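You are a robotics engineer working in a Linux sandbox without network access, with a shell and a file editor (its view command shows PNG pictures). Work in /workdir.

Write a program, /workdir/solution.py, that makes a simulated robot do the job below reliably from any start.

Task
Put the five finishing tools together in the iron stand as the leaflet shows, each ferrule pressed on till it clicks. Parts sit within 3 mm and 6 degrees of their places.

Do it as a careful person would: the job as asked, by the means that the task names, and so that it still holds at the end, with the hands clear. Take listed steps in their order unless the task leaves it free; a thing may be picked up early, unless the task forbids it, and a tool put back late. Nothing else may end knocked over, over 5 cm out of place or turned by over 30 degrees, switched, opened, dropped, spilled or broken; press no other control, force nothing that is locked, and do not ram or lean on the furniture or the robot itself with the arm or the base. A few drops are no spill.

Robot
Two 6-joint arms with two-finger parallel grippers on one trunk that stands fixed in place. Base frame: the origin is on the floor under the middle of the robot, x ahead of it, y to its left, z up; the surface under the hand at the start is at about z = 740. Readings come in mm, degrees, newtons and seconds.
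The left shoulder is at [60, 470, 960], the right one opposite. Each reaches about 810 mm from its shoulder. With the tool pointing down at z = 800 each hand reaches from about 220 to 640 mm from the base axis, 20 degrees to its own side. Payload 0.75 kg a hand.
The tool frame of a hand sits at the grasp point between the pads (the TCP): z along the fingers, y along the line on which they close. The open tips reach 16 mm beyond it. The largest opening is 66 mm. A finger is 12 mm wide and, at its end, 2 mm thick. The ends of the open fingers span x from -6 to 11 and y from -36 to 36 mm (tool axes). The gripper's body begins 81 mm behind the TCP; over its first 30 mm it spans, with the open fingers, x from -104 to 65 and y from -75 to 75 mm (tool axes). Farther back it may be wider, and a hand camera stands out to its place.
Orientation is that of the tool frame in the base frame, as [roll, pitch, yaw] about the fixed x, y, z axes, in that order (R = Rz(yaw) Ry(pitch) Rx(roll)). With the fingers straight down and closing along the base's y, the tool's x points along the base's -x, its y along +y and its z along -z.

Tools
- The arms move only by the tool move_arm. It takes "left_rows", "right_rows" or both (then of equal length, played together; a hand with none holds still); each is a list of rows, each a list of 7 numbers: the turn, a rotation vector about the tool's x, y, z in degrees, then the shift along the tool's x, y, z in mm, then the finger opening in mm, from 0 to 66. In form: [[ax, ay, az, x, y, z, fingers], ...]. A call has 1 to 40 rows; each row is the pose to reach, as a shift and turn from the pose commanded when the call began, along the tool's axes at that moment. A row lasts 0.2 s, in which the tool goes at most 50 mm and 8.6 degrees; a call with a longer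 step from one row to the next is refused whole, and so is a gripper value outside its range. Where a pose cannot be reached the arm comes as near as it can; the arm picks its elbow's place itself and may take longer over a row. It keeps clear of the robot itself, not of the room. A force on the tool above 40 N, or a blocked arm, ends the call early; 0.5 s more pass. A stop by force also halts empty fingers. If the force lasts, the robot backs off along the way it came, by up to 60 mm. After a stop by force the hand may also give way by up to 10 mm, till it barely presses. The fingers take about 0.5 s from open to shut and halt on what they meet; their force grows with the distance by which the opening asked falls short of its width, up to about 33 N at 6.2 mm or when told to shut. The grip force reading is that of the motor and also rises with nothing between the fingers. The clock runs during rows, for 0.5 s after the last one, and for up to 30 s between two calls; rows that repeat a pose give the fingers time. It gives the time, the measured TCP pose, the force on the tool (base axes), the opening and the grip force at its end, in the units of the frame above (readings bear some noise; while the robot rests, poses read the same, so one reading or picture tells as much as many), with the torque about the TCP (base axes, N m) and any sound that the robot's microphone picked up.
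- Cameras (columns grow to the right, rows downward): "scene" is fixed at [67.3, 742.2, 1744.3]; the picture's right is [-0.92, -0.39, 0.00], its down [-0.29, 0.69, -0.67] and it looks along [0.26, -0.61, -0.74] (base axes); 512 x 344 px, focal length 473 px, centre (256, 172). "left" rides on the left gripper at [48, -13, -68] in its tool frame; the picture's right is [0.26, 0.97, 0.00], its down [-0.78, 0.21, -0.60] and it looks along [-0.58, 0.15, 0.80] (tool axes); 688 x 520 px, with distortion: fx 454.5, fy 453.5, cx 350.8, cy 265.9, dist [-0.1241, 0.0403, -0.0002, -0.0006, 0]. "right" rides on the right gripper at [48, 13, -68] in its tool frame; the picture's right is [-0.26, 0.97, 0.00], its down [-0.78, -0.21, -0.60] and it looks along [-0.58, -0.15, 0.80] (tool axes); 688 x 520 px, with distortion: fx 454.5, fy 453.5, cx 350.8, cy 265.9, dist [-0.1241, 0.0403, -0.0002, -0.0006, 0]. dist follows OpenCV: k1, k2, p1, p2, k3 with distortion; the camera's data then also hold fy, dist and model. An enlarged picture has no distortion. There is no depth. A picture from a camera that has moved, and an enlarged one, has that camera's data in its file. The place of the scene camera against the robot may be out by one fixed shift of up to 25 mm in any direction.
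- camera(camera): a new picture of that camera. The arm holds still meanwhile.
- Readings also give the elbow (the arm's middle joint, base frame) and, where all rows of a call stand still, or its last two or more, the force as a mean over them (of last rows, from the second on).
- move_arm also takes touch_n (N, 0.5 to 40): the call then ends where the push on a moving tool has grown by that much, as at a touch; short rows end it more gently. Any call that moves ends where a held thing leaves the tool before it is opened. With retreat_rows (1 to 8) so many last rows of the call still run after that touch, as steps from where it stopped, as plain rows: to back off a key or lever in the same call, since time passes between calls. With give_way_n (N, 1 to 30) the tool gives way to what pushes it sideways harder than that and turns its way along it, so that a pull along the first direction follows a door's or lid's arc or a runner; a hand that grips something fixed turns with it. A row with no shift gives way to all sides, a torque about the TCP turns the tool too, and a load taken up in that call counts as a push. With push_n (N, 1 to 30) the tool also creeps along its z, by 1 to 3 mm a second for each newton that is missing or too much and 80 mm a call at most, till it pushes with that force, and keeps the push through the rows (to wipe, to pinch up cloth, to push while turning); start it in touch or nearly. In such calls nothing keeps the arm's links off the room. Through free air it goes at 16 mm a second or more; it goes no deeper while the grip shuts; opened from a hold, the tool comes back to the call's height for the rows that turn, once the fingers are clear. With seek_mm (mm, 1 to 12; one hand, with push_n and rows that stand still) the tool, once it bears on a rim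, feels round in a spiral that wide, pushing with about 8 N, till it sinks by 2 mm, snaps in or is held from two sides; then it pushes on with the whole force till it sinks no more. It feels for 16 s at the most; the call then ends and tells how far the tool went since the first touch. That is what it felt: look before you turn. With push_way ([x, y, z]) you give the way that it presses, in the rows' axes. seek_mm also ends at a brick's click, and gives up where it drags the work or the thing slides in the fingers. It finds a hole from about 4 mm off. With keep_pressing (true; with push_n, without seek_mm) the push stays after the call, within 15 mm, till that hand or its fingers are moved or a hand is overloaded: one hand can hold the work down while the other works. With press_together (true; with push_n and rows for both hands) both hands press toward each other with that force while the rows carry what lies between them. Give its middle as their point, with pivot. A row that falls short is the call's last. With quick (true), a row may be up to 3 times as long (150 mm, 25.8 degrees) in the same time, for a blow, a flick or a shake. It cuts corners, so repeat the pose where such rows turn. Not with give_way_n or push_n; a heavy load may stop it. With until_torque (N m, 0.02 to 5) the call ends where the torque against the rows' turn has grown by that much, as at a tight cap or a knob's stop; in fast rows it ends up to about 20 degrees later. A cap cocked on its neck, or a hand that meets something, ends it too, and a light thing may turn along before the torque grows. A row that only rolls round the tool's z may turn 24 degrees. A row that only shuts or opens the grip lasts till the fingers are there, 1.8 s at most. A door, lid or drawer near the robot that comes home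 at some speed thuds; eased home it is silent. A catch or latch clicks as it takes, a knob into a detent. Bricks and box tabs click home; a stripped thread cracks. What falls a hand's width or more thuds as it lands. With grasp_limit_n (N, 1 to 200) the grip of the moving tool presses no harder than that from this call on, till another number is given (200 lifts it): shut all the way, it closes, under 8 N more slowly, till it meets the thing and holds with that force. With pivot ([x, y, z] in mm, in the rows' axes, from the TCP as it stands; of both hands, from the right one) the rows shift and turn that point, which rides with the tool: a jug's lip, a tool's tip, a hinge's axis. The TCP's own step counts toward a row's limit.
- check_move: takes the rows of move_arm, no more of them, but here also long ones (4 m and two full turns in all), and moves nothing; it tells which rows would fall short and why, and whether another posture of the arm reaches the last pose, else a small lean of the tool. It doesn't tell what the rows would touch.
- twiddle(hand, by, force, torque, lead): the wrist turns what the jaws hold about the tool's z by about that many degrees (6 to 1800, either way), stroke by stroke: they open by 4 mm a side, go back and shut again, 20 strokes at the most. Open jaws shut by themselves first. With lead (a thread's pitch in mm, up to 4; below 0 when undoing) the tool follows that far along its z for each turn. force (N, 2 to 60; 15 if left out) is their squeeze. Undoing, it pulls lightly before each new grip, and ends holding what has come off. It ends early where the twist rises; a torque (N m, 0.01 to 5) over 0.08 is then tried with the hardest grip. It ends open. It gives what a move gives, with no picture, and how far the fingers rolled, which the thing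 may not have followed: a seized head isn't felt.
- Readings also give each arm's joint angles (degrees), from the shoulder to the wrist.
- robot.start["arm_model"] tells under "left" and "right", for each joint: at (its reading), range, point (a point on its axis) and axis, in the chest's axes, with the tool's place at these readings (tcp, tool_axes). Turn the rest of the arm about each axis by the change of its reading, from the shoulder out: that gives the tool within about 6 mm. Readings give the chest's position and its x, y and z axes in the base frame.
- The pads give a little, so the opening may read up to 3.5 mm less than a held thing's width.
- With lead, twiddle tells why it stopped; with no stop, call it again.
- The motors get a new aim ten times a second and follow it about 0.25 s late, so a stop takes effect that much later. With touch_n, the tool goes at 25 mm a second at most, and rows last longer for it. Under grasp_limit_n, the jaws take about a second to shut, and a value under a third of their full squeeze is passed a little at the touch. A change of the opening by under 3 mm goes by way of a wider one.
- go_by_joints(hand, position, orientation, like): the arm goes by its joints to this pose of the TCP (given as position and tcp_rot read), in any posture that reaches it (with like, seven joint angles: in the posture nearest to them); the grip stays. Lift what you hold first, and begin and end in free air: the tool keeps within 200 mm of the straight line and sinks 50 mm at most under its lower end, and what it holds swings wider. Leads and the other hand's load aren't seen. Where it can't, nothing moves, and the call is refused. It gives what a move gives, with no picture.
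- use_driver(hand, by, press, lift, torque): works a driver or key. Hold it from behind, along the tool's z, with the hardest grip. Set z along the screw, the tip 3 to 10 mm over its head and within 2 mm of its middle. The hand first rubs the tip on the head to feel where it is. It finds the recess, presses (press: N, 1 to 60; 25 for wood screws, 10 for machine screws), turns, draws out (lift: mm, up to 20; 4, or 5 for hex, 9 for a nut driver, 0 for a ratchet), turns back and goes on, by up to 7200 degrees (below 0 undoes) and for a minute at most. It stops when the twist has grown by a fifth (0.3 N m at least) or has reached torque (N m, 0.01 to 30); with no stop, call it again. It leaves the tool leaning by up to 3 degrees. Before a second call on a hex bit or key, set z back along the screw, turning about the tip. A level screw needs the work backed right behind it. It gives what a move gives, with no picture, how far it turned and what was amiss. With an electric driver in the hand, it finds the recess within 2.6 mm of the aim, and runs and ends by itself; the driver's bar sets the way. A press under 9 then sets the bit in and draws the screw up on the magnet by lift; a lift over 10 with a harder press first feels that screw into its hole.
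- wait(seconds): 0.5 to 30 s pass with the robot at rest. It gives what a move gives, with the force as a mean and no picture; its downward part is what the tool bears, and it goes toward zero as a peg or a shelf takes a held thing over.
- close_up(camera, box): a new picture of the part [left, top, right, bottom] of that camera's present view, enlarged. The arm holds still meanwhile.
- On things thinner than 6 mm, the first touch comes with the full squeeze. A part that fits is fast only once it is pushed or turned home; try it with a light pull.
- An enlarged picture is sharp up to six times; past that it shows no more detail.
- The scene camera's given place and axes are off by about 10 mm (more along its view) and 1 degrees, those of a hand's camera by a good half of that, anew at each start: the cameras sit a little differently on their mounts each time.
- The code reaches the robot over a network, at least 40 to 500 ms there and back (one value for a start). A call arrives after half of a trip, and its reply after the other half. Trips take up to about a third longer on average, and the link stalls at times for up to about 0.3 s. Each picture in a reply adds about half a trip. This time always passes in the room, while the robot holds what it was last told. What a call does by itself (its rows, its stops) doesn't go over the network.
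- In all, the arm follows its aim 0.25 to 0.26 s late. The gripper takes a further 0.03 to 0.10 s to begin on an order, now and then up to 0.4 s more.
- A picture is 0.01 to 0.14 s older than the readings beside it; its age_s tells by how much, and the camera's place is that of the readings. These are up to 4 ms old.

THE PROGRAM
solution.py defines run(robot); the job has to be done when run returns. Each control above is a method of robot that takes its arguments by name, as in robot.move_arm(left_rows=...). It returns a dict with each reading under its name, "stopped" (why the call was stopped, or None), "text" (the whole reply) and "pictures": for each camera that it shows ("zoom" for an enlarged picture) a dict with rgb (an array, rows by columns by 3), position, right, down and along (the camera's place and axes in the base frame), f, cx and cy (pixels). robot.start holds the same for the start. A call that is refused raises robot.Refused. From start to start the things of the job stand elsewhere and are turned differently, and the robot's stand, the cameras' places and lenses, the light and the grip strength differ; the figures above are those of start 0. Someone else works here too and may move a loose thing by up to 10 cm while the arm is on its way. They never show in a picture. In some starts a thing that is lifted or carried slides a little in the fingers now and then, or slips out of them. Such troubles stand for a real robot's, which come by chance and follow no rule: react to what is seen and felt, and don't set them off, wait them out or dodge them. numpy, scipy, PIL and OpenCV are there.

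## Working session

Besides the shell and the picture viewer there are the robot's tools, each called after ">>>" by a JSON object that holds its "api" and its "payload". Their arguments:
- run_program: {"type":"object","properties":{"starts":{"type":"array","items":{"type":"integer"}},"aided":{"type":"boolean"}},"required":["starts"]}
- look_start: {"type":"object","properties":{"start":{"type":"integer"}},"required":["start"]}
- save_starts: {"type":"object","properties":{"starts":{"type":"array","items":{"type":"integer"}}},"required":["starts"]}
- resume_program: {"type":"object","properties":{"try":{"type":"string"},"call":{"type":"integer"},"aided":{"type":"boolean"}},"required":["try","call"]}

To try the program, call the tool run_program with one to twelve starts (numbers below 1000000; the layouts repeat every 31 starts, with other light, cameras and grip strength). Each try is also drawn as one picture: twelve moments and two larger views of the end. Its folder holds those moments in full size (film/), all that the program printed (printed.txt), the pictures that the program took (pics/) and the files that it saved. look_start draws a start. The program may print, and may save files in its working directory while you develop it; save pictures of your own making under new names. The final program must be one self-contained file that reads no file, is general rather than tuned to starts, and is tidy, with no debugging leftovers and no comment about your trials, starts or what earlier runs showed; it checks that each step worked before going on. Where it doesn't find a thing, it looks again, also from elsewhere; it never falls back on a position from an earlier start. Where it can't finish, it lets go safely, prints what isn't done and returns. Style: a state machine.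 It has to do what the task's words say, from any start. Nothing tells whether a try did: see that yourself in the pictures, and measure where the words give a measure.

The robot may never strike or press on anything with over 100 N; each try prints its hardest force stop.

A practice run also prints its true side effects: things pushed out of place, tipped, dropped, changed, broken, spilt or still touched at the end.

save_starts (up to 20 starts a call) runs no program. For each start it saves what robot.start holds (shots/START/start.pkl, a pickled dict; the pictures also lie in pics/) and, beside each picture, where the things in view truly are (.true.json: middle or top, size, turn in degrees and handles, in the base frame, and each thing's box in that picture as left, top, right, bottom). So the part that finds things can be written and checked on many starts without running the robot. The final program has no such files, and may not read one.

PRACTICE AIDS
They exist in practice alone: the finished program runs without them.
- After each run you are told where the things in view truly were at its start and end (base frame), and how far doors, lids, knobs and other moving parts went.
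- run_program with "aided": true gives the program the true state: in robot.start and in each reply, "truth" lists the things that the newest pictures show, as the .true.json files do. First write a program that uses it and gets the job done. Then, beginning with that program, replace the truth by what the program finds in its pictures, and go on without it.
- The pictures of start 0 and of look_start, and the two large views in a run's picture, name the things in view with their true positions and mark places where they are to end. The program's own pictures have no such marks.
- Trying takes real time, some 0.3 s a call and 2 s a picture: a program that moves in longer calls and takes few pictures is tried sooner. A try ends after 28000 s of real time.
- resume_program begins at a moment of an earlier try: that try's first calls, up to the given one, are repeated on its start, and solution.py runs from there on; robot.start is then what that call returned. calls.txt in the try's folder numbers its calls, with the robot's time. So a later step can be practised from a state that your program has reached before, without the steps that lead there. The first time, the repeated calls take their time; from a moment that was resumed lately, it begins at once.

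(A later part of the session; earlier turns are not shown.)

```bash
cd /workdir && cat src/j_skill.py
```

```text
# ---------------------------------------------------------------------------------------------------------------------
# Skills: looking, travelling, picking up, setting down and fitting, with one hand at a time
# ---------------------------------------------------------------------------------------------------------------------

class Mishap(Exception):
    """Something went otherwise than planned, so the job takes stock anew."""


def tolerance(aside, height, tilt, turn):
    return np.array([aside, aside, height, tilt * DEG, tilt * DEG, turn * DEG])


ROUGH, FAIR = tolerance(1.6, 2, 2.5, 3), tolerance(0.9, 0.8, 1.8, 2.5)
CAPTURE = {HANDLE: 0.7, FERRULE: 0.28, **dict.fromkeys(HEADS.values(), 0.4)}       # how well a part is lined up (mm)
HOVER = 1.8


def squared(kind, tool, T):
    """The pose that a part at T takes when the fingers shut on it: centred between them, and square to them."""
    local = inv(tool) @ T
    axis = local[:3, 2]
    grip = local[:3, 3] + axis * np.clip((PINCH - local[:3, 3]) @ axis, 0, 2 * kind.shape.middle[2])
    return tool @ pose(turn_onto(axis, unit(axis * [1, 0, 1])), grip * [1, 0, 1]) @ pose(None, -grip) @ local


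class Worker:
    def __init__(self, robot):
        self.robot = robot
        self.world = World(robot)
        self.hands = self.world.hands
        self.hand = self.hands[0]
        self.lenses = {hand: Picture(robot.start["pictures"][hand.side]) for hand in self.hands}
        self.hint = None            # where something was last known to be before it went missing

    def obstacles(self, *without):
        return Obstacles([thing for thing in self.world.things if not thing.holder and thing not in without],
                         self.world.chart)

    # Looking

    def look(self, thorough=False):
        side = self.hand.side
        shot = self.world.digest(self.hand, self.robot.camera(camera=side)["pictures"][side])
        self.world.discover(shot, thorough)
        return shot

    def look_closely(self, point, radius):
        """Takes an enlarged picture of so many mm round a point, as far as that is in view."""
        lens = self.lenses[self.hand]
        point = apply(inv(self.hand.camera()), point)
        half = np.clip(radius * lens.focal[0] / max(point[2], 40) / lens.size[1], 0.09, 0.4) * lens.size
        middle = np.clip(lens.project(point), half, lens.size - half)
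        box = np.round(np.r_[middle - half, middle + half]).astype(int).tolist()
        return self.world.digest(self.hand, self.robot.close_up(camera=self.hand.side, box=box)["pictures"]["zoom"])

    def study(self, head):
        """Looks closely at a head to tell its motif. Tells whether it is still taken to be what it was."""
        kind = head.kind
        shot = self.look_closely(head.middle, 36)
        if head in self.world.things:
            self.world.identify(shot, head)
        return head in self.world.things and head.kind is kind

    def go_to_view(self, point, distance, toward=-UP):
        """Brings the camera of the handier hand to where it sees a point. Tells whether one could."""
        obstacles = self.obstacles()
        views = [(*plan_view(hand, obstacles, point, distance, unit(toward)), hand) for hand in self.hands]
        q, cost, hand = min(views, key=lambda view: view[1] + 1.0 * (view[2] is not self.hand))
        if np.isfinite(cost):
            self.use(hand)
            self.travel(q, OPEN)
        return np.isfinite(cost)

    # Moving

    def verify(self, done):
        """Raises a mishap where a move was stopped or the load is gone."""
        hand, load = self.hand, self.hand.load
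        lost = load and hand.width < 3
        if not done:
            hand.regain(10 * (hand.tool()[2, :3] if load else -UP))
        if lost or load and hand.width < 3:
            self.hint, hand.load = load.middle, None
            self.world.forget(load)
            raise Mishap("the part slipped out")
        if not done:
            raise Mishap("the move was stopped")

    def use(self, hand):
        if hand is not self.hand:
            self.travel(PARKED)
            self.hand = hand

    def travel(self, q, opening=None):
        hand = self.hand
        balls = gripper_balls(max(hand.width, opening or 0))
        if hand.load:
            balls = np.r_[balls, load_balls(hand.load.kind, hand.load.local)]
        path = plan_path(hand, self.obstacles(), q, balls) if within_limits(q) else None
        if path is None:
            raise Mishap("there is no way")
        legs = [[via] for via, before in zip(path, [hand.q, *path]) if norm(via - before) > 1e-6]
        if opening is not None and len(legs) > 1 and opening != hand.opening:
            self.verify(hand.follow(legs[:1]))
            legs = legs[1:]
        hand.opening = hand.opening if opening is None else opening
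        self.verify(hand.follow(legs))

    def glide(self, tool):
        """Goes straight to a tool pose near by."""
        start = self.hand.tool()
        path = self.hand.joints(np.array([nudged(start, gap(start, tool) * share) for share in (1 / 3, 2 / 3, 1)]))
        if not within_limits(path, -2 * DEG).all():
            raise Mishap("that is out of reach")
        self.verify(self.hand.follow([path], 12))

    def miss(self, tool, point):
        """The nudge about a point (tool frame) that would bring the tool to a pose."""
        return gap(self.hand.tool() @ pose(None, point), tool @ pose(None, point))

    def steer(self, tool, point, weights, tries):
        """Nudges the tool till its weighted miss of a pose is small. Tells whether it has become so."""
        hand = self.hand
        for _ in range(tries):
            error = weights @ self.miss(tool, point)
            if norm(error) < 1.35:
                return True
            self.verify(hand.nudge(cheapest_change(weights @ hand.motion(apply(hand.tool(), point)), error)))
        return norm(weights @ self.miss(tool, point)) < 1.35

    def approach(self, tool, point, way, stations):
        """Closes in on a tool pose along a direction, making good the miss at each of some distances short of it."""
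        for left in stations:
            via = shifted(tool, -way * left)
            if norm(self.miss(via, point)[:3]) > 7:
                self.glide(via)
            self.steer(via, point, np.diag(1 / (ROUGH if left else FAIR)), 4 if left else 8)

    def back_off(self):
        start = self.hand.tool()
        for distance in (7, 20, BACK_OFF):
            if within_limits(self.hand.joints(backed(start, distance))):
                self.glide(backed(start, distance))

    def rise(self, *heights):
        start = self.hand.tool()
        for height in heights:
            if within_limits(self.hand.joints(shifted(start, height * UP))):
                self.glide(shifted(start, height * UP))

    # Handling

    def widest(self, tool, part, narrowest):
        """As wide an opening as leaves room at a tool pose and on the way to it."""
        obstacles, way = self.obstacles(part), np.array([backed(tool, distance) for distance in (0, 10, 22, 37)])
        for opening in narrowest + np.array([12, 8, 4]):
            balls = gripper_balls(opening)
            if obstacles.room(way, balls).min() > 3 and headroom(tool, balls) > headroom(tool, gripper_balls(0)) - 1:
                return opening
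        return narrowest

    def grip(self, part, pick):
        """Goes to a part and shuts the fingers on it, having made sure that it is still there."""
        self.use(pick.hand)
        hand, kind, planned = self.hand, part.kind, part.pose @ pick.grasp
        opening = self.widest(planned, part, kind.width + 6 + 14 * pick.askew)
        self.travel(hand.joints(backed(planned, BACK_OFF)), opening)
        clear = (apply(inv(pick.grasp), kind.shape.corners)[:, 2].min() - 22).clip(-BACK_OFF, -8)
        for stations in ([], [-clear]):
            tool = part.pose @ pick.grasp
            self.approach(tool, PINCH, tool[:3, 2], stations)
            self.hint = part.middle
            seen = self.look().fits.get(part) or self.look_closely(part.middle, 45).fits.get(part)
            if not seen:
                part.misses += 1
                raise Mishap("the part is not to be seen")
            if kind.name in HEADS and not stations and not part.bearer and not self.study(part):
                raise Mishap("it is another head")
            drift = gap(planned, part.pose @ pick.grasp)
            if norm(drift[:3]) > 5 or norm(drift[3:]) > 7 * DEG:
                raise Mishap("the part has moved")
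        tool = part.pose @ pick.grasp
        tool = shifted(tool, UP * max(0, 0.3 - headroom(tool, gripper_balls(kind.width))))
        self.approach(tool, PINCH, tool[:3, 2], [left for left in (18, 5) if left < -clear - 4] + [0])
        self.verify(hand.set_fingers(0))
        if abs(hand.width + 1.5 - kind.width) > 3.5:
            self.verify(hand.set_fingers(opening))
            raise Mishap("the fingers missed the part")
        hand.load = part
        self.world.put(part, squared(kind, hand.tool(), part.pose), 1.5, holder=hand)

    def let_go(self, T, give, bearer=None):
        hand, part = self.hand, self.hand.load
        opening = self.widest(hand.tool(), part, part.kind.width + 6)
        hand.load = None
        self.world.put(part, T, give, bearer=bearer)
        self.hint = part.middle
        self.verify(hand.set_fingers(opening))
        self.back_off()

    def set_down(self, rest):
        hand, part = self.hand, self.hand.load
        tool = lambda: rest @ inv(part.local)
        self.travel(hand.joints(shifted(tool(), 22 * UP)))
        self.look()
        low = min(headroom(tool(), gripper_balls(hand.width)), 0)
        self.approach(shifted(tool(), -low * UP), apply(part.local, part.kind.shape.middle), -UP, (8, 2.5))
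        for _ in range(3):
            height = (part.middle - apply(rest, part.kind.shape.middle))[2]
            if height + low > -0.5 and self.press(shifted(tool(), -20 * UP), height + low + 1.5, FAIR) < 0.5:
                break
        self.let_go(shifted(rest, (part.middle - apply(rest, part.kind.shape.middle)) * [1, 1, 0]), 2.5)

    def press(self, tool, step, tolerances):
        """Pushes the held part down by a step, on the line to a tool pose. Tells how far it went."""
        hand, part = self.hand, self.hand.load
        tip, before = part.local[:3, 3], part.pose[2, 3]
        error = self.miss(tool, tip)
        axis = UP if part.pose[2, 2] < 0.9 else (tool @ part.local)[:3, 2]
        error[:3] -= axis * (error[:3] @ axis + step)
        J = hand.motion(part.pose[:3, 3])
        self.verify(hand.nudge(cheapest_change(J / tolerances[:, None], error / tolerances), False))
        return before - part.pose[2, 3]

    def enter(self, place):
        """Lines the held part up just over its place and dips it, time and again, till it goes in."""
        hand, part = self.hand, self.hand.load
        kind = part.kind
        tolerances = tolerance(CAPTURE[kind], 1.0, 1.2, 2 if kind.fold else 8)
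        mouth = lambda: place() @ pose(None, kind.depth * UP)
        tool = lambda aside=0 * UP: shifted(mouth(), aside) @ inv(part.local)
        depth = lambda: (mouth() - part.pose)[2, 3]
        self.travel(hand.joints(tool(20 * UP)))
        self.look()
        self.approach(tool(), part.local[:3, 3], -UP, (11, 5))
        for attempt in range(14):
            aside = CAPTURE[kind] * 1.3 * np.sqrt(max(attempt - 2, 0)) * rz(2.4 * attempt)[0]
            for _ in range(3):
                dip = hand.motion(part.pose[:3, 3])[:3, 1]          # the shoulder alone dips the most steadily
                weights = np.diag(1 / tolerances)
                weights[:2, 2] = -dip[:2] / dip[2] / tolerances[:2]
                over = aside + dip / dip[2] * HOVER
                if attempt or _:
                    self.steer(tool(over), part.local[:3, 3], weights, 12)
                self.look_at_joint(mouth)
                if norm(weights @ self.miss(tool(over), part.local[:3, 3])) < 2:
                    break
            self.verify(hand.nudge(np.eye(6)[1] * (depth() - 3.2) / dip[2], False))
            for _ in range(2):
                if depth() < 2.2:
                    self.press(tool(aside), 3, tolerances)
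            if depth() > 2.2:
                return
            self.verify(hand.nudge(np.eye(6)[1] * (depth() + HOVER + 1) / dip[2], False))
        raise Mishap("the part does not go in")

    def look_at_joint(self, mouth):
        part = self.hand.load
        shot = self.look_closely(mouth()[:3, 3] + UP * (6 if part.kind is FERRULE else 14),
                                 22 if part.kind is FERRULE else 40)
        return shot if shot.fits.get(part) else self.look()

    def push_home(self, place):
        """Pushes the held part down till it sits, and a ferrule till it has clicked."""
        hand, part = self.hand, self.hand.load
        tolerances = tolerance(0.6, 0.8, 1.2, 1.2 if part.kind.fold else 8)
        left = lambda: (part.pose - place())[2, 3]
        clicks, extra = hand.clicks, 0.0
        for _ in range(14):
            went = self.press(place() @ inv(part.local), min(max(left(), 0) + 2.5, 5) + extra, tolerances)
            if hand.clicks > clicks or part.kind is not FERRULE and left() < 1 and went < 0.7:
                break
            if went < 0.7:
                extra += 2
                if extra > 7:
                    break
        self.verify(hand.nudge(np.zeros(6), False))
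        return hand.clicks > clicks
```

```bash
cd /workdir && cat src/k_job.py; cat build.py dev/devlog.py
```

```text
# ---------------------------------------------------------------------------------------------------------------------
# The job, as a state machine: each state does its work and returns the next one
# ---------------------------------------------------------------------------------------------------------------------

STEPS = [[(HANDLE, k) for k in range(5)], [(FERRULE, k) for k in range(5)],
         *[[(HEADS[TOOLS[k][1]], k) for k in group] for group in ((0, 1, 2), (3, 4))]]
SURVEY = [[(470, 70), (480, 230), (560, 130), (570, 320), (460, 410), (320, 380), (310, 220), (310, 60)],
          [(470, 40), (310, -30), (320, -210), (470, -210), (600, -230), (570, -60)]]
NO_FIT = [np.full((1, 2, len(HEADINGS)), np.inf).repeat(12, 0)] * 2
MOST_STATES, MOST_MISHAPS, MOST_SEARCHES = 700, 45, 3


def place_name(kind, k):
    return f"the {TOOLS[k][0]} tool's {kind.name}"


class Job(Worker):
    def __init__(self, robot):
        super().__init__(robot)
        self.fitted = {}            # by (kind, socket): the part that is there
        self.shots = []             # the pictures that the chart is carved from
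        self.part = self.slot = self.pick = None
        self.fetched = set()        # the parts that are known not to get out of reach
        self.mishaps = self.searches = self.reviews = 0
        self.mends = {}

    def run(self):
        state = self.begin
        for _ in range(MOST_STATES):
            try:
                state = state()
            except (Mishap, self.robot.Refused):
                self.mishaps += 1
                state = self.recover if self.mishaps <= MOST_MISHAPS else None
            if state is None:
                break
        self.finish()

    # What belongs where

    def planned_place(self, kind, k):
        height = HANDLE.seat + (kind.seat if kind is not HANDLE else 0)
        return self.world.stand.pose @ pose(None, (SOCKETS[k], 0, height))

    def bearer(self, kind, k):
        return self.world.stand if kind is HANDLE else self.fitted[HANDLE, k]

    def place(self, kind, k):
        """Where a part belongs, given how its handle leans."""
        T = self.planned_place(kind, k)
        if kind is HANDLE:
            return T
        handle = self.bearer(kind, k).pose
        return pose(turn_onto(T[:3, 2], handle[:3, 2]) @ T[:3, :3], apply(handle, kind.seat * UP))

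    def loose(self):
        return [thing for thing in self.world.things if thing.kind is not STAND and not thing.bearer]

    def candidates(self, kind, k):
        parts = [part for part in self.loose() if part.kind is kind and (kind is not HANDLE or part.colour == COLOURS[k])]
        return sorted(parts, key=lambda part: -min(part.hits, 2))

    def open_slots(self):
        return [slot for step in STEPS for slot in step if slot not in self.fitted]

    def missing(self):
        slots = self.open_slots()
        sure = lambda slot: [part for part in self.candidates(*slot) if part.hits > 1]
        ferrules = sum(kind is FERRULE for kind, _ in slots)
        return [slot for slot in slots if len(sure(slot)) < (ferrules if slot[0] is FERRULE else 1)]

    # Finding

    def begin(self):
        for hand in self.hands:
            hand.jump(PARKED)
        return self.survey

    def survey_view(self, thorough=False):
        shot = self.look(thorough)
        for head in [thing for thing in self.loose() if thing.kind.name in HEADS and thing.close_looks < 2 + thorough]:
            if head in self.world.things and shot.plainly_shows(head):
                self.study(head)
        return shot

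    def survey(self):
        for hand, spots in zip(self.hands, SURVEY):
            self.use(hand)
            for spot in spots:
                q, cost = plan_view(hand, self.obstacles(), np.r_[spot, TABLE], 330, -UP)
                if np.isfinite(cost):
                    self.travel(q)
                    self.shots.append(self.survey_view())
        self.world.chart = Chart(self.shots)
        return self.find_stand

    def find_stand(self):
        """Makes sure of the stand and of the end at which its label is."""
        world = self.world
        for attempt in range(12):
            if world.stand and world.label_evidence > 1.5:
                world.anchor()
                return self.choose
            if world.stand:
                side = 1 if attempt % 2 else -1
                point = apply(world.stand.pose, [85 * side, 24 * side, 20])
                found = self.go_to_view(point, 260 + 10 * attempt, -UP - side * world.stand.pose[:3, 1])
            else:
                found = self.go_to_view(np.array([430 + 90 * (attempt % 2), 300 - 80 * (attempt // 2), TABLE]), 380)
            if found:
                self.look()
        return None

    def search_views(self):
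        """Where to look for missing parts: at doubtful ones, round where one was last known to be, then all over."""
        kinds = [thing.kind for thing in self.world.things]
        for thing in self.loose():
            if thing.hits < 2 or thing.kind.name in HEADS and kinds.count(thing.kind) > 1:
                yield thing.middle, 220, -UP
                yield thing.middle, 220, -UP - 0.7 * thing.pose[:3, 2] * [1, 1, 0] + [0.2, 0.2, 0]
        if self.hint is not None:
            for step in ((0, 0), (0, 110), (-110, 0), (0, -110), (90, 0)):
                yield np.r_[self.hint[:2] + step, TABLE], 280, -UP
        slant = 0.35 * rz(2.1 * self.searches)[0]
        for spot in itertools.chain(*SURVEY):
            yield np.r_[spot, TABLE] - 90 * slant, 300, slant - UP

    def search(self):
        self.searches += 1
        shots = []
        for view in self.search_views():
            if self.missing() and self.go_to_view(*view):
                shots.append(self.survey_view(thorough=True))
        if not self.fitted:
            self.world.chart = Chart(self.shots + shots)
        if not self.missing():
            self.searches = 0
        return self.choose

    # Choosing

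    def best_pick(self, part, fits=NO_FIT, obstacles=None, least=0.5, count=3000):
        obstacles = obstacles or self.obstacles(part)
        if part.kind is FERRULE and part.pose[2, 2] < 0.5:
            twin = part.pose @ pose(rx(np.pi), 2 * FERRULE.shape.middle)
            costs = [Pick(self.hands, obstacles, FERRULE, T, fits, 30, least, count).cost for T in (part.pose, twin)]
            part.local = twin if costs[1] < costs[0] else part.local
        return Pick(self.hands, obstacles, part.kind, part.pose, fits, 8 + 4 * part.relays, least, count + self.mishaps)

    def fitting_costs(self, slot, obstacles):
        return [fitting_costs(hand, obstacles, slot[0], self.place(*slot)) for hand in self.hands]

    def take(self, part, pick, slot=None):
        self.part, self.pick, self.slot = part, pick, slot
        return self.pick_up

    def choose(self):
        slots = self.open_slots()
        if not slots:
            return self.review
        step = next([slot for slot in step if slot in slots] for step in STEPS if set(step) & set(slots))
        missing = self.missing()
        ready = [slot for slot in step if self.candidates(*slot)]
        if missing and (not self.searches or not ready and self.searches < MOST_SEARCHES):
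            return self.search
        if not ready:
            return None
        state = self.fetch_early() if step[0][0] is HANDLE else None
        if state:
            return state
        options = []
        for slot in ready[:1] if step[0][0] is FERRULE else ready:
            fits = self.fitting_costs(slot, self.obstacles())
            for part in self.candidates(*slot):
                pick = self.best_pick(part, fits)
                options.append((pick.cost + 1.5 * (pick.hand is not self.hand), part, pick, slot))
                if options[-1][0] < 6:
                    return self.take(part, pick, slot)
        cost, part, pick, slot = min(options, key=lambda option: option[0])
        return self.take(part, pick, slot) if cost < 16 else self.work_free(part, slot)

    def fetch_early(self):
        """Takes up a part that will be out of reach once the tools stand in the way."""
        tools = [Thing(kind, self.planned_place(kind, k)) for kind, k in STEPS[0] + STEPS[2]]
        for part in self.loose():
            if part.kind is not HANDLE and part not in self.fetched:
                stays = [thing for thing in self.world.things if thing.kind is not HANDLE and thing is not part]
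                later = Obstacles(stays + tools[:5 if part.kind is FERRULE else 8], self.world.chart)
                if part.relays < 2 and self.best_pick(part, obstacles=later).cost > 15 + 4 * part.relays:
                    state = self.work_free(part, None)
                    if state:
                        return state
                self.fetched.add(part)
        return None

    def work_free(self, part, slot):
        """Takes up a part that is hard to get at, or first a neighbour that is in the way."""
        pick = self.best_pick(part, count=10000)
        if pick.cost > 18:
            for other in sorted(self.loose(), key=lambda other: norm(other.middle - part.middle))[1:4]:
                without = self.best_pick(part, obstacles=self.obstacles(part, other), count=6000)
                if other.relays < 3 and without.cost < pick.cost - 4 and self.best_pick(other).hand:
                    return self.take(other, self.best_pick(other))
        for least in (-2, -5):
            if not pick.hand:
                pick = self.best_pick(part, least=least, count=15000)
        return self.take(part, pick, slot) if pick.hand else None

    # Handling

    def pick_up(self):
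        self.grip(self.part, self.pick)
        self.rise(8, 35)
        return self.weigh_up

    def weigh_up(self):
        """Sees how the part lies in the hand, and whether it can be fitted so."""
        hand, part = self.hand, self.hand.load
        if part.kind.name in HEADS:
            self.study(part)
        else:
            self.look()
        if self.slot and self.slot[0] is part.kind:
            cost, self.turn = self.best_turn()
            if cost < 7 + 5 * part.relays:
                return self.fit
        return self.relay

    def best_turn(self):
        part = self.hand.load
        turns = alike(part.kind, np.eye(4))
        costs = gripping_cost(self.hand, self.obstacles(), self.place(*self.slot) @ turns @ inv(part.local),
                              part.kind.width, 0.0)
        return costs.min(), turns[costs.argmin()]

    def relay(self):
        """Sets the part down where it can be taken up better, unless it can be fitted as well straight away."""
        hand, part = self.hand, self.hand.load
        now = self.obstacles()
        later = Obstacles(self.world.all(STAND) + [thing for thing in self.world.things if not thing.holder]
                          + [Thing(HANDLE, self.planned_place(*slot)) for slot in STEPS[0]], self.world.chart)
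        slot = next(slot for slot in [self.slot] + self.open_slots() + STEPS[0]
                    if slot and (slot[0] is part.kind or slot in STEPS[0] and part.kind is HANDLE)
                    or slot == STEPS[0][-1])
        others = Obstacles([thing for thing in self.world.things if not thing.holder], self.world.chart)
        fits = [fitting_costs(other, others, part.kind, self.planned_place(part.kind, slot[1])) for other in self.hands]
        cost, rest = plan_relay(self.hands, hand, now, later, part.kind, inv(part.local), fits)
        if self.slot and self.slot[0] is part.kind and self.best_turn()[0] < cost + 3:
            return self.fit
        if rest is None:
            return None
        part.relays += 1
        self.set_down(rest)
        self.look()
        return self.choose

    def fit(self):
        self.enter(lambda: self.place(*self.slot) @ self.turn)
        return self.seat

    def seat(self):
        part, place = self.hand.load, lambda: self.place(*self.slot) @ self.turn
        part.clicked = self.push_home(place)
        self.fitted[self.slot] = part
        T = place() if part.kind.fold else pose(turn_onto(part.pose[:3, 2], place()[:3, 2]) @ part.pose[:3, :3], place()[:3, 3])
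        self.let_go(T, 1.5, self.bearer(*self.slot))
        return self.check

    def fault(self, slot):
        """What is amiss with a fitted part, if anything."""
        part = self.fitted[slot]
        off = inv(self.place(*slot)) @ part.pose
        if norm(off[:2, 3]) > 4 or off[2, 2] < 0.98 or off[2, 3] > part.kind.depth - 2:
            return "out"
        if off[2, 3] > 1.8 or part.kind is FERRULE and not part.clicked:
            return "high"
        turn = wrap(heading((inv(self.planned_place(*slot)) @ part.pose)[:2, 0]), 2 * np.pi / max(part.kind.fold, 1))
        return "turned" if part.kind.fold and abs(turn) > 3 * DEG else None

    def check(self):
        """Looks whether the part sits as it should."""
        slot = self.slot
        part = self.fitted[slot]
        seen = self.look().fits.get(part)
        if part.kind is not HANDLE:
            seen = self.look_closely(part.middle, 40).fits.get(part) or seen
        for side in (-1, 1):
            if not seen and self.go_to_view(part.middle, 220, side * 0.5 * self.world.stand.pose[:3, 1] - UP):
                seen = self.look().fits.get(part)
        fault = self.fault(slot) if seen else "out"
        if fault == "out":
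            self.hint = part.middle
            self.world.forget(self.fitted.pop(slot))
        elif fault and self.mends.get(slot, 0) < 4:
            return self.mend
        return self.choose

    def mend(self):
        """Takes a fitted part again where it sits, to push it home or to turn it right."""
        slot = self.slot
        part = self.fitted[slot]
        self.mends[slot] = self.mends.get(slot, 0) + 1
        turns = alike(part.kind, np.eye(4))
        self.turn = turns[np.trace(inv(part.pose) @ self.place(*slot) @ turns, axis1=1, axis2=2).argmax()]
        obstacles = self.obstacles(part, self.bearer(*slot)) if part.kind is not HANDLE else self.obstacles(part)
        grasps = part.kind.grasps.reshape(-1, 4, 4)
        costs = np.array([sum(gripping_cost(hand, obstacles, T @ grasps, part.kind.width, 0.0)
                              for T in (part.pose, self.place(*slot) @ self.turn)) for hand in self.hands])
        if not np.isfinite(costs.min()):
            return self.choose
        which, best = np.unravel_index(costs.argmin(), costs.shape)
        self.grip(part, SimpleNamespace(hand=self.hands[which], grasp=grasps[best], askew=0))
        del self.fitted[slot]
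        self.look_closely(part.middle, 36)
        self.steer(shifted(self.place(*slot) @ self.turn, UP * max((part.pose - self.place(*slot))[2, 3], 1))
                   @ inv(part.local), part.local[:3, 3], np.diag(1 / tolerance(0.8, 1.2, 1.5, 0.8)), 6)
        return self.seat

    def review(self):
        """Looks over all five tools once more."""
        self.reviews += 1
        for k in range(5):
            head = self.fitted[HEADS[TOOLS[k][1]], k]
            if self.go_to_view(head.middle, 200):
                self.look()
                self.look_closely(head.middle, 40)
        for self.slot, part in self.fitted.items():
            if (part.misses > 1 or self.fault(self.slot)) and self.mends.get(self.slot, 0) < 4 and self.reviews < 6:
                return self.check
        return None

    def recover(self):
        """Gets clear after a mishap and takes stock."""
        hand = self.hand
        if hand.load:
            self.rise(8, 30)
            hand.load.relays += self.mishaps % 3 == 0
            return self.weigh_up if self.mishaps % 3 else self.relay
        if hand.opening == 0:
            self.verify(hand.set_fingers(30))
        self.back_off()
        self.look()
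        for thing in self.loose():
            if thing.misses > 1:
                self.world.forget(thing)
        return self.choose if self.world.label_evidence > 1.5 and len(self.shots) > 9 else self.survey

    def finish(self):
        """Lets go of whatever is held, takes the hands clear and tells what is not done."""
        try:
            if self.hand.load:
                self.slot = None
                self.relay()
            self.travel(PARKED)
        except (Mishap, self.robot.Refused):
            self.hand.jump(PARKED)
        undone = [place_name(*slot) for step in STEPS for slot in step if slot not in self.fitted or self.fault(slot)]
        if undone:
            print("Not done:", ", ".join(undone))


def run(robot):
    Job(robot).run()
# python build.py [dev]: concatenates src/*.py into solution.py; dev adds the logger
import glob,sys
text='\n\n'.join(open(f).read() for f in sorted(glob.glob('/workdir/src/*.py')))
if 'dev' in sys.argv: text+='\n\n'+open('/workdir/dev/devlog.py').read()
open('/workdir/solution.py','w').write(text)
# ---- development logger ----
import pickle as _pk, time as _tm, traceback as _tb, os as _os
cv2.setNumThreads(1)
np.set_printoptions(precision=1,suppress=True,linewidth=200,floatmode='fixed')
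_LOG=[None]; _N=[0,0,0.0]; _U=np.array([1,1,1,DEG,DEG,DEG])
def _log(*a):
    if _LOG[0] is None: _LOG[0]=open('log.txt','w')
    print(f'[{_N[0]} t{_N[2]:.0f} c{_tm.process_time():.0f}]',*a,file=_LOG[0],flush=True)
class _P(_pk.Pickler):
    def persistent_id(s,o):
        if isinstance(o,Kind) and o.name!='fingers': return ('kind',o.name)
        if isinstance(o,type) and o.__module__==__name__: return ('class',o.__name__)
        if isinstance(o,Chart): return ('chart',0)
        if isinstance(o,_Spy): return ('robot',0)
class _Spy:
    def __init__(s,r): s.r=r; s.start=r.start; s.Refused=r.Refused
    def __getattr__(s,n):
        def f(**k):
            _N[0]+=1
            try: r=getattr(s.r,n)(**k)
            except s.Refused as e: _log('REFUSED',n,str(e)[:200]); raise
            _N[2]=r.get('time',_N[2])
            if r.get('stopped'): _log('STOPPED',str(r['stopped'])[:150])
            if 'heard' in r['text']: _log('HEARD',r['text'][r['text'].index('heard'):].split('\n')[0][:80])
            return r
        return f
def _wrap(cls,name,before=None,after=None):
    old=getattr(cls,name)
    def new(s,*a,**k):
        if before: before(s,*a,**k)
        try: r=old(s,*a,**k)
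        except Mishap as e:
            if not hasattr(e,'told'): e.told=1; _log('MISHAP',name,e)
            raise
        if after: after(s,r,*a,**k)
        return r
    new.__name__=name; setattr(cls,name,new)
def _snap(w,hand,data):
    _N[1]+=1; _os.makedirs('snap',exist_ok=True); w._before={t:t.pose for t in w.things}
    d={k:v for k,v in data.items() if k!='rgb'}; d['png']=cv2.imencode('.png',np.ascontiguousarray(data['rgb']))[1]
    with open(f'snap/{_N[1]}.pkl','wb') as f: _P(f).dump((w,hand,d))
    if getattr(w,'_chart',None)!=id(w.chart):
        w._chart=id(w.chart); np.savez_compressed('chart.npz',clutter=w.chart.clutter,wall=w.chart.wall.astype(np.float16))
def _short(t): return (t.colour or t.kind.name)[:4]+('*' if t.holder else '^' if t.bearer else '')
def _dig(w,sh,hand,data):
    _log(f' pic{_N[1]}','zoom' if sh.enlarged else 'wide',hand.side[0],' '.join(f'{_short(t)}:'+(f'{f.agreement:.2f}/{norm((t.pose-w._before[t])[:3,3]):.1f}' if f else 'x%d'%t.misses) for t,f in sh.fits.items() if f or t.misses or t.holder))
    del w._before
_wrap(World,'digest',_snap,_dig)
_wrap(World,'forget',lambda w,t:_log('  forget',t.name,t.middle))
_wrap(Belief,'add',lambda b,t,c:isinstance(t,Thing) and _log('  new',t.name,t.middle,f'tilt {np.arccos(np.clip(t.pose[2,2],-1,1))/DEG:.0f}'))
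_wrap(World,'identify',None,lambda w,r,sh,h:_log('  ident',h.name,h.middle,r and ' '.join(f'{k.name[:2]}{f.agreement:.2f}' for k,f in r.items()),'|',' '.join(f'{v:.1f}' for v in h.likeness.values())))
def _part(j): return j.part.name+str(j.part.middle) if j.part else ''
for _n in 'begin survey find_stand search choose weigh_up relay fit seat check mend review recover finish'.split():
    _wrap(Job,_n,lambda j,_n=_n:_log(_n.upper(),j.slot and place_name(*j.slot) if _n in('fit','mend') else [place_name(*s) for s in j.missing()] if _n=='search' else ''))
def _g(g): return f'lean {np.arccos(-g[2,2])/DEG:.0f}{"f" if g[2,0]>0 else ""} cant {np.arcsin(g[2,1])/DEG:.0f}'
_wrap(Job,'pick_up',lambda j:_log('PICK',_part(j),j.pick.hand.side,f'cost {j.pick.cost:.1f}',_g(j.pick.grasp),'slot' if j.slot else 'FETCH'))
_wrap(Job,'best_turn',None,lambda j,r:_log(f'  turn cost {r[0]:.1f}',_g(inv(j.hand.load.local)),'pinch at',apply(inv(j.hand.load.local),PINCH)))
_wrap(Job,'fault',None,lambda j,r,s:_log('  fault',place_name(*s),r,gap(j.place(*s),j.fitted[s].pose)/_U))
_wrap(Worker,'steer',lambda j,*a:setattr(j,'_n',_N[0]),lambda j,r,T,p,w,n:(n>4 or not r) and _log('  steer',r,_N[0]-j._n,j.miss(T,p)/_U))
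_wrap(Worker,'press',None,lambda j,r,T,s,t:_log(f'  press {s:.1f} went {r:.1f}',j.miss(T,j.hand.load.local[:3,3])/_U,'F',j.hand.force))
_wrap(Worker,'travel',None,lambda j,r,q,*a:abs(j.hand.q-q).max()>1.2*DEG and _log('  travel miss',(j.hand.q-q)/DEG,q/DEG))
_wrap(Worker,'grip',None,lambda j,r,*a:_log('  width',j.hand.width))
_wrap(Worker,'set_down',lambda j,T:_log('  set down',T[:3,3]))
def run(robot):
    try: Job(_Spy(robot)).run()
    except Exception: _log('CRASH',_tb.format_exc())
    _log('END')
```

```bash
cd /workdir && cat dev/refine.py | head -60; cat dev/mock.py
```

```text
from snap import *
import re
def rounded(corners,cut):
    a=corners+cut*unit(np.roll(corners,1,0)-corners); b=corners+cut*unit(np.roll(corners,-1,0)-corners)
    return np.stack([a,b],1).reshape(-1,2)
def mk(p,motif,plate,root,bore=None):
    tang=[(1.1,0.25),(2.1,0.85),(2.7,1.8),(2.95,2.95),(2.95,20)]
    shank=[(6.5,20),(6.5,p['z0'])]
    flare=[level(root,p['z0']),level(plate,p['z1']),level(plate,p['z2'])]
    face=[level(motif,p['z2']),level(motif,p['z3'])]
    shape=Shape().turned(tang+shank,creases=(4,5,6)).loft(flare,creases=(2,)).loft(face,creases=(0,1))
    if bore: shape.rim(bore,p['z3'])
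    shape.turned_solid(tang).turned_solid(shank).solid(*flare)
    for ends in zip(motif,np.roll(motif,1,0)) if len(motif) in (10,12) else [motif]:
        shape.solid(*[level(np.r_[ends,[[0,0]]],z) for z in (p['z2'],p['z3'])])
    return shape
def root(plate,k):
    n=len(plate); mid=(plate[0::2]+plate[1::2])/2
    a=np.arctan2(mid[:,1],mid[:,0]); a=np.stack([a-k*DEG,a+k*DEG],1).ravel()
    return 6.5*np.c_[np.cos(a),np.sin(a)]
Z=dict(z0=38,z1=45,z2=48,z3=51)
def build(name,p):
    if name=='star':
        pl=rounded(polygon(p['R'],5),p['c']); return mk(p,np.stack([polygon(p['m'],5),polygon(p['i'],5,126)],1).reshape(-1,2),pl,root(pl,p['k']))
    if name=='triangle':
        pl=rounded(polygon(p['R'],3),p['c']); return mk(p,polygon(p['m'],3),pl,root(pl,p['k']))
    if name=='ring': return mk(p,circle(p['m']),circle(p['R']),circle(6.5),p['i'])
    if name=='bar':
        pl=rectangle(2*p['R'],2*p['W']); return mk(p,rectangle(2*p['m'],2*p['i']),pl,rectangle(2*p['a'],2*p['b']))
    if name=='cross':
        return mk(p,cross_outline(p['m'],p['i']),np.delete(cross_outline(p['R'],p['W']),[2,5,8,11],0),np.delete(cross_outline(p['a'],p['b']),[2,5,8,11],0))
P={'star':dict(R=14.4,c=.7,m=13,i=5.55,k=18),'triangle':dict(R=16,c=1.2,m=13.5,k=30),'ring':dict(R=12.5,m=11.5,i=7),
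   'bar':dict(R=16,W=3.3,m=15,i=3.1,a=5.8,b=3.5),'cross':dict(R=13,W=3.3,m=12,i=3,a=6.4,b=1.6)}
def cases(name):
    out=[]
    for run in ('019_start0','019_start9'):
        last=None;cnt=0
        for l in open(f'/workdir/runs/{run}/log.txt'):
            m=re.search(r'pic(\d+) (zoom|wide).* (%s[*^]?):0\.(\d+)'%name[:4],l)
            if not m or (m[2]=='wide' and '*' not in m[3]): continue
            key=m[3]; cnt=cnt+1 if key==last else 0; last=key
            if cnt>(1 if '*' in key else 5): continue
            w,h,d=load(run,m[1]); sh=w.digest(h,d)
            for t in w.all(HEADS[name]):
                f=sh.fits.get(t)
                if f and f.whole>.4 and sh.scale(t.middle)>2.6: sh.picture.data=None; sh.fields={}; out.append((sh,t,t.pose,sh.screens(t,t.pose),m[1]))
    return out[:: len(out)//22+1]
def score(name,p,C):
    K=Kind(name,build(name,p),[],HEADS[name].fold); s=[]
    for sh,t,T,scr,n in C:
        f=Fit(sh,K,T,spread(1,2.5),T,scr,0); s.append(f.agreement)
    return np.mean(s)
for name in sys.argv[1:]:
    C=cases(name); p={**P[name],**Z}
    old=np.mean([Fit(sh,HEADS[name],T,spread(1,2.5),T,scr,0).agreement for sh,t,T,scr,n in C])
    best=score(name,p,C); print(name,len(C),f'old {old:.3f} start {best:.3f}',flush=True)
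    for st in (.8,.4,.2):
        for k in p:
            d=st*(10 if k=='k' else 1)
            for sg in (1,-1):
# crude stand-in for the simulator: ideal arms with noise, flat shaded pictures, toy contacts. For finding logic faults only.
import sys,os,pickle,runpy,numpy as np,cv2
G=runpy.run_path('/workdir/solution.py'); globals().update({k:v for k,v in G.items() if not k.startswith('_') and k!='run'})
L=pickle.load(open('/workdir/dev/layouts.pkl','rb'))
RGB=dict(red=(150,35,20),yellow=(170,125,10),green=(40,95,35),blue=(25,60,100),white=(175,160,135))
class Mock:
    class Refused(Exception): pass
    def __init__(s,k,drops=(),moves=(),slides=()):
        s.start=pickle.load(open(f'/workdir/shots/{k}/start.pkl','rb')); s.rng=np.random.default_rng(k); s.t=0; s.held=None; s.n=0; s.drops,s.moves,s.slides=set(drops),set(moves),set(slides); s.picks=0; s.since=0
        s.arms={d:Arm(s,d) for d in SHOULDERS}; s.mount={d:inv(links(a.base,a.q)[-1])@Picture(s.start['pictures'][d]).given for d,a in s.arms.items()}; s.things=[]; s.heard=''
        for o in L[k%31]:
            n=o['name']; c=np.array(o['centre']); y=o['yaw']*DEG
            if 'stand' in n: s.things.append(Thing(STAND,pose(rz(y),[*c[:2],TABLE])))
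            elif 'handle' in n: s.things.append(Thing(HANDLE,pose(None,[*c[:2],TABLE]),n.split()[0]))
            elif n=='ferrule': s.things.append(Thing(FERRULE,pose(None,[*c[:2],TABLE])))
            elif 'head' in n:
                kd=HEADS[n.split()[0]]; s.things.append(Thing(kd,spin(2,y-np.pi/2,(*c[:2],0))@kd.rests[0]))
        while sum(t.kind is FERRULE for t in s.things)<5: s.things.append(Thing(FERRULE,pose(None,[260,300+30*len(s.things)%90,TABLE])))
        s.wall=max(615,max(t.middle[0] for t in s.things if -130<t.middle[1]<220)+35)
    def tool(s,d): return links(s.arms[d].base,s.arms[d].q)[-1]
    def reply(s,stopped=None):
        s.t+=1; r=dict(time=s.t,stopped=stopped,text=s.heard); s.heard=''
        for d,a in s.arms.items():
            T=s.tool(d); r.update({f'{d}_position':T[:3,3],f'{d}_tcp_rot':Rotation.from_matrix(T[:3,:3]).as_euler('xyz',degrees=True),f'{d}_grip_width':a.width,f'{d}_ft_force':np.zeros(3),f'{d}_joint angles':np.insert(a.q*a.signs/DEG,2,0)})
        return r
    def mouths(s,t):
        if t.kind is HANDLE: return [s.things[0].pose@pose(None,(x,0,34)) for x in SOCKETS]
        return [u.pose@pose(None,(0,0,90)) for u in s.things if u.kind is HANDLE]
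    def drive(s,d,aim,noise):
        a=s.arms[d]; c=joints_for(a.base,aim)
        if not np.isfinite(c).all(): print('UNREACHABLE'); return
        c=c+sag(c)+noise*SCATTER*s.rng.normal(size=6); old=a.q; a.q=np.clip(a.q,c-PLAY,c+PLAY)
        if s.held and s.held[0]==d:
            t=s.held[1]; T=s.tool(d)@s.held[2]; floor=TABLE-(t.kind.shape.corners@T[2,:3]).min(); fix=np.zeros(3)
            for M in s.mouths(t):
                off=(T-M)[:3,3]; was=(t.local-M)[2,3]
                if norm(off[:2])<12 and off[2]<0:
                    if was<-.05 or norm(off[:2])<{HANDLE:2.,FERRULE:.7}.get(t.kind,1.2):
                        floor=M[2,3]-t.kind.depth; fix[:2]=-off[:2]*.7
                        if t.kind is FERRULE and T[2,3]<floor-1 and not t.clicked: t.clicked=True; s.heard='heard: snap'
                    else: floor=M[2,3]
            fix[2]=max(floor-T[2,3],0)
            if fix.any(): a.q=joints_for(a.base,shifted(s.tool(d),fix))
            t.local=s.tool(d)@s.held[2]
    def settle(s,t,fall=False):
        T=t.local
        for M in s.mouths(t):
            if norm((T-M)[:2,3])<2.5 and T[2,3]<M[2,3]:
                R=turn_onto(T[:3,2],UP)@T[:3,:3]; t.local=pose(rz(s.rng.normal()*2.5*DEG)@R,[*M[:2,3],T[2,3] if t.kind is FERRULE and not t.clicked else M[2,3]-t.kind.depth]); return
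        if fall: t.local=spin(2,s.rng.uniform(0,6.3),(*s.free(t.middle[:2]),0))@t.kind.rests[1 if t.kind in(HANDLE,FERRULE) else 0]; return
        opts=[spin(2,heading(T[:3,2]) if abs(r[2,2])<.9 else 0,(*t.middle[:2],0))@r for r in t.kind.rests]; t.local=min(opts,key=lambda o:abs(o[2,2]-T[2,2]))
    def free(s,p):
        for i in range(999):
            c=p+s.rng.normal(size=2)*(30+i/4)
            if 260<c[0]<s.things[0].pose[0,3]-40 and all(u.kind.shape.distance(apply(inv(u.pose),np.r_[c,748]))>55 for u in s.things): break
        return c
    def go_by_joints(s,hand,position,orientation,like):
        a=s.arms[hand]; a.aim=pose(Rotation.from_euler('xyz',orientation,degrees=True).as_matrix(),position); s.drive(hand,a.aim,1); return s.reply()
    def move_arm(s,**k):
        (key,rows),=k.items(); d=key[:-5]; a=s.arms[d]; A=a.aim; assert len(rows)<=40
        for i,r in enumerate(rows):
            new=A@pose(rot(np.array(r[:3])*DEG),r[3:6]); g=gap(a.aim,new); assert norm(g[:3])<50 and norm(g[3:])<8.6*DEG and 0<=r[6]<=66
            if norm(g)>1e-3: s.drive(d,new,1)
            a.aim=new; T=s.tool(d)
            if s.held and s.held[0]==d:
                s.since+=1
                if r[6]>0: t=s.held[1]; s.held=None; s.settle(t); a.width=r[6]
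                elif s.since==25 and s.picks in s.drops: t=s.held[1]; s.held=None; s.settle(t,True); a.width=0; return s.reply('left the tool')
                elif s.since==28 and s.picks in s.slides: s.held[2]=pose(ry(.12),PINCH+[1,0,1.5])@pose(None,-PINCH)@s.held[2]
            else:
                a.width=r[6]
                for t in s.things[1:]:
                    p=apply(inv(t.pose)@T,PINCH)
                    if r[6]==0 and norm(p[:2])<6 and abs(p[2]-t.kind.grip)<8:
                        t.local=squared(t.kind,T,t.pose); s.held=[d,t,inv(T)@t.pose]; a.width=t.kind.width-1.5; s.picks+=1; s.since=0; break
                    if s.picks in s.moves and r[6]<66 and norm(apply(T,[0,0,65])-t.middle)<25 and t.pose[2,3]<748 and norm(t.middle[:2]-s.things[0].middle[:2])>0: s.moves.remove(s.picks); t.local=shifted(t.local,np.r_[s.free(t.middle[:2])-t.middle[:2],0])
            B=gripper_balls(a.width); Pn=apply(T,B[:,:3])
            for t in s.things:
                if not(s.held and s.held[1] is t) and norm(t.middle-T[:3,3])<250:
                    m=(t.kind.shape.distance(apply(inv(t.pose),Pn))-B[:,3]*.7).min()
                    if m<-2.5: print('  touch',t.name,round(m,1),'call',s.t)
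        return s.reply()
    def camera(s,camera,box=None):
        D=dict(s.start['pictures'][camera]); C=s.tool(camera)@s.mount[camera]; D.update(position=C[:3,3],right=C[:3,0],down=C[:3,1],along=C[:3,2])
        if box:
            z=688/(box[2]-box[0]); m=Picture(D).rays(np.array([box[0]+box[2],box[1]+box[3]])/2); D.pop('dist'); D.pop('fy'); D['f']*=z; D['cx'],D['cy']=np.array([344,260])-m[:2]/m[2]*D['f']
        P=Picture(D); im=np.zeros((520,688,3),np.uint8); im[:]=(145,156,124); faces=[]; I=inv(C)
        def face(X,col,order=0):
            Y=apply(I,X)
            if (Y[:,2]>.45*norm(Y)).all(): faces.append((norm(Y.mean(0))+order,P.project(Y),col))
        for y in range(-200,230,25):
            for z in range(0,250,25): face(np.array([[s.wall+.25*(z+b),y+a,TABLE+z+b] for a,b in((0,0),(26,0),(26,26),(0,26))]),(215,200,178),500)
        def skin(T,rings,col,cap=None,order=0):
            R=apply(T,np.array(rings).reshape(-1,3)).reshape(len(rings),-1,3); A=np.roll(R,-1,1)
            for i in range(len(R)-1):
                N=unit(np.cross(A[i+1]-R[i],R[i+1]-A[i]))
                for j in np.flatnonzero(((C[:3,3]-R[i])*N).sum(1)>0): face(np.array([R[i,j],A[i,j],A[i+1,j],R[i+1,j]]),tuple(np.array(col)*(.72+.22*N[j,2]+.08*N[j,0])),order)
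        def tube(T,prof,col,order=0): skin(T,[level(circle(r,24),z) for r,z in prof],col,order=order)
        for t in s.things:
            T=t.pose
            if t.kind is STAND:
                skin(T,[level(rectangle(250,48),2.8),level(rectangle(250,48),33.5),level(rectangle(0,0),33.5)],(85,75,68),order=300)
                for x in SOCKETS: face(apply(T,level(circle(12.4)+[x,0],32.8)),(20,18,15),150)
                if apply(inv(T),C[:3,3])[1]<-24: face(apply(T,[[-119,-24,10],[-79,-24,10],[-79,-24,28],[-119,-24,28]]),(170,160,140),150)
            elif t.kind is HANDLE:
                lo=max(0,774-T[2,3]) if s.things[0].kind.shape.distance(apply(inv(s.things[0].pose),T[:3,3]))<0 else 0
                tube(T,[(0,lo)]+[(11.8,z) for z in np.linspace(lo,52,7)]+[(11.3,60),(10.25,67),(9.9,71),(9.9,76.6),(7.5,76.6)],RGB[t.colour],5); tube(T,[(7.5,76.6),(7.5,90),(3.37,90)],(235,178,118),1.5); tube(T,[(3.37,90),(0,90)],(70,40,20),1.5)
            elif t.kind is FERRULE: tube(T,[(7.73,0),(9.84,0),(9.84,7),(9.84,13.5)],(150,145,125)); tube(T,[(9.84,13.5),(7.73,13.5)],(235,228,200)); tube(T,[(7.73,13.5),(7.73,7),(7.73,0)],(90,88,75),2)
            else:
                gold=(205,150,40); top=max([20 if norm((T-M)[:2,3])<2 and T[2,3]<M[2,3]-19 else 0 for M in s.mouths(t)])
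                tube(T,([] if top else [(0,.25),(1.1,.25),(2.7,1.8),(2.95,3),(2.95,11),(2.95,20)])+[(6.5,20),(6.5,29),(6.5,38)],gold); fl=t.kind.shape.pieces[2]; skin(T,[*fl.reshape(3,-1,3),fl[-len(fl)//3:]*[0,0,1]],(170,120,25),order=2)
                for pc in t.kind.shape.pieces[3:]:
                    r=pc.reshape(2,-1,3); r=r if t.name not in('star','cross') else r[:,::-1]; skin(T,[r[0],r[1]],(150,105,20),order=-3)
                    if apply(inv(T),C[:3,3])[2]>51: face(apply(T,r[1][:-1] if t.name in('ring','bar','triangle') else r[1]),(235,180,60),-12)
                if t.name=='ring' and apply(inv(T),C[:3,3])[2]>51: face(apply(T,level(circle(7),51)),(140,100,20),-13)
        for sd in(1,-1):
            a,b=[r+[0,sd*s.arms[camera].width/2,0] for r in finger_rings(sd)]; skin(s.tool(camera),[*np.linspace(a,b,9),b.mean(0)+0*b],(40,32,20))
        big=cv2.resize(im,None,fx=2,fy=2)
        for _,u,col in sorted(faces,key=lambda f:-f[0]):
            if abs(u).max()<2e4: cv2.fillPoly(big,[np.round(((u+.5)*2-.5)*16).astype(np.int32)],tuple(map(float,col)),cv2.LINE_8,4)
        D['rgb']=cv2.resize(big,(688,520),interpolation=cv2.INTER_AREA); return dict(text='',stopped=None,pictures={'zoom' if box else camera:D})
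    def close_up(s,camera,box):
        assert 0<=box[0]<box[2]<=688 and 0<=box[1]<box[3]<=520,box; return s.camera(camera,box)
if __name__=='__main__':
    k=int(sys.argv[1]); d=f'/workdir/tmp/mock{k}'; os.system(f'rm -rf {d}'); os.makedirs(d); os.chdir(d)
    M=Mock(k,*[eval(a) for a in sys.argv[2:]]); G['run'](M); S=inv(M.things[0].pose)
    print(k,'calls',M.t,' '.join(f'{t.name.split()[0]}{np.round((S@t.pose)[:3,3]).astype(int).tolist()}' for t in M.things[1:]))
```

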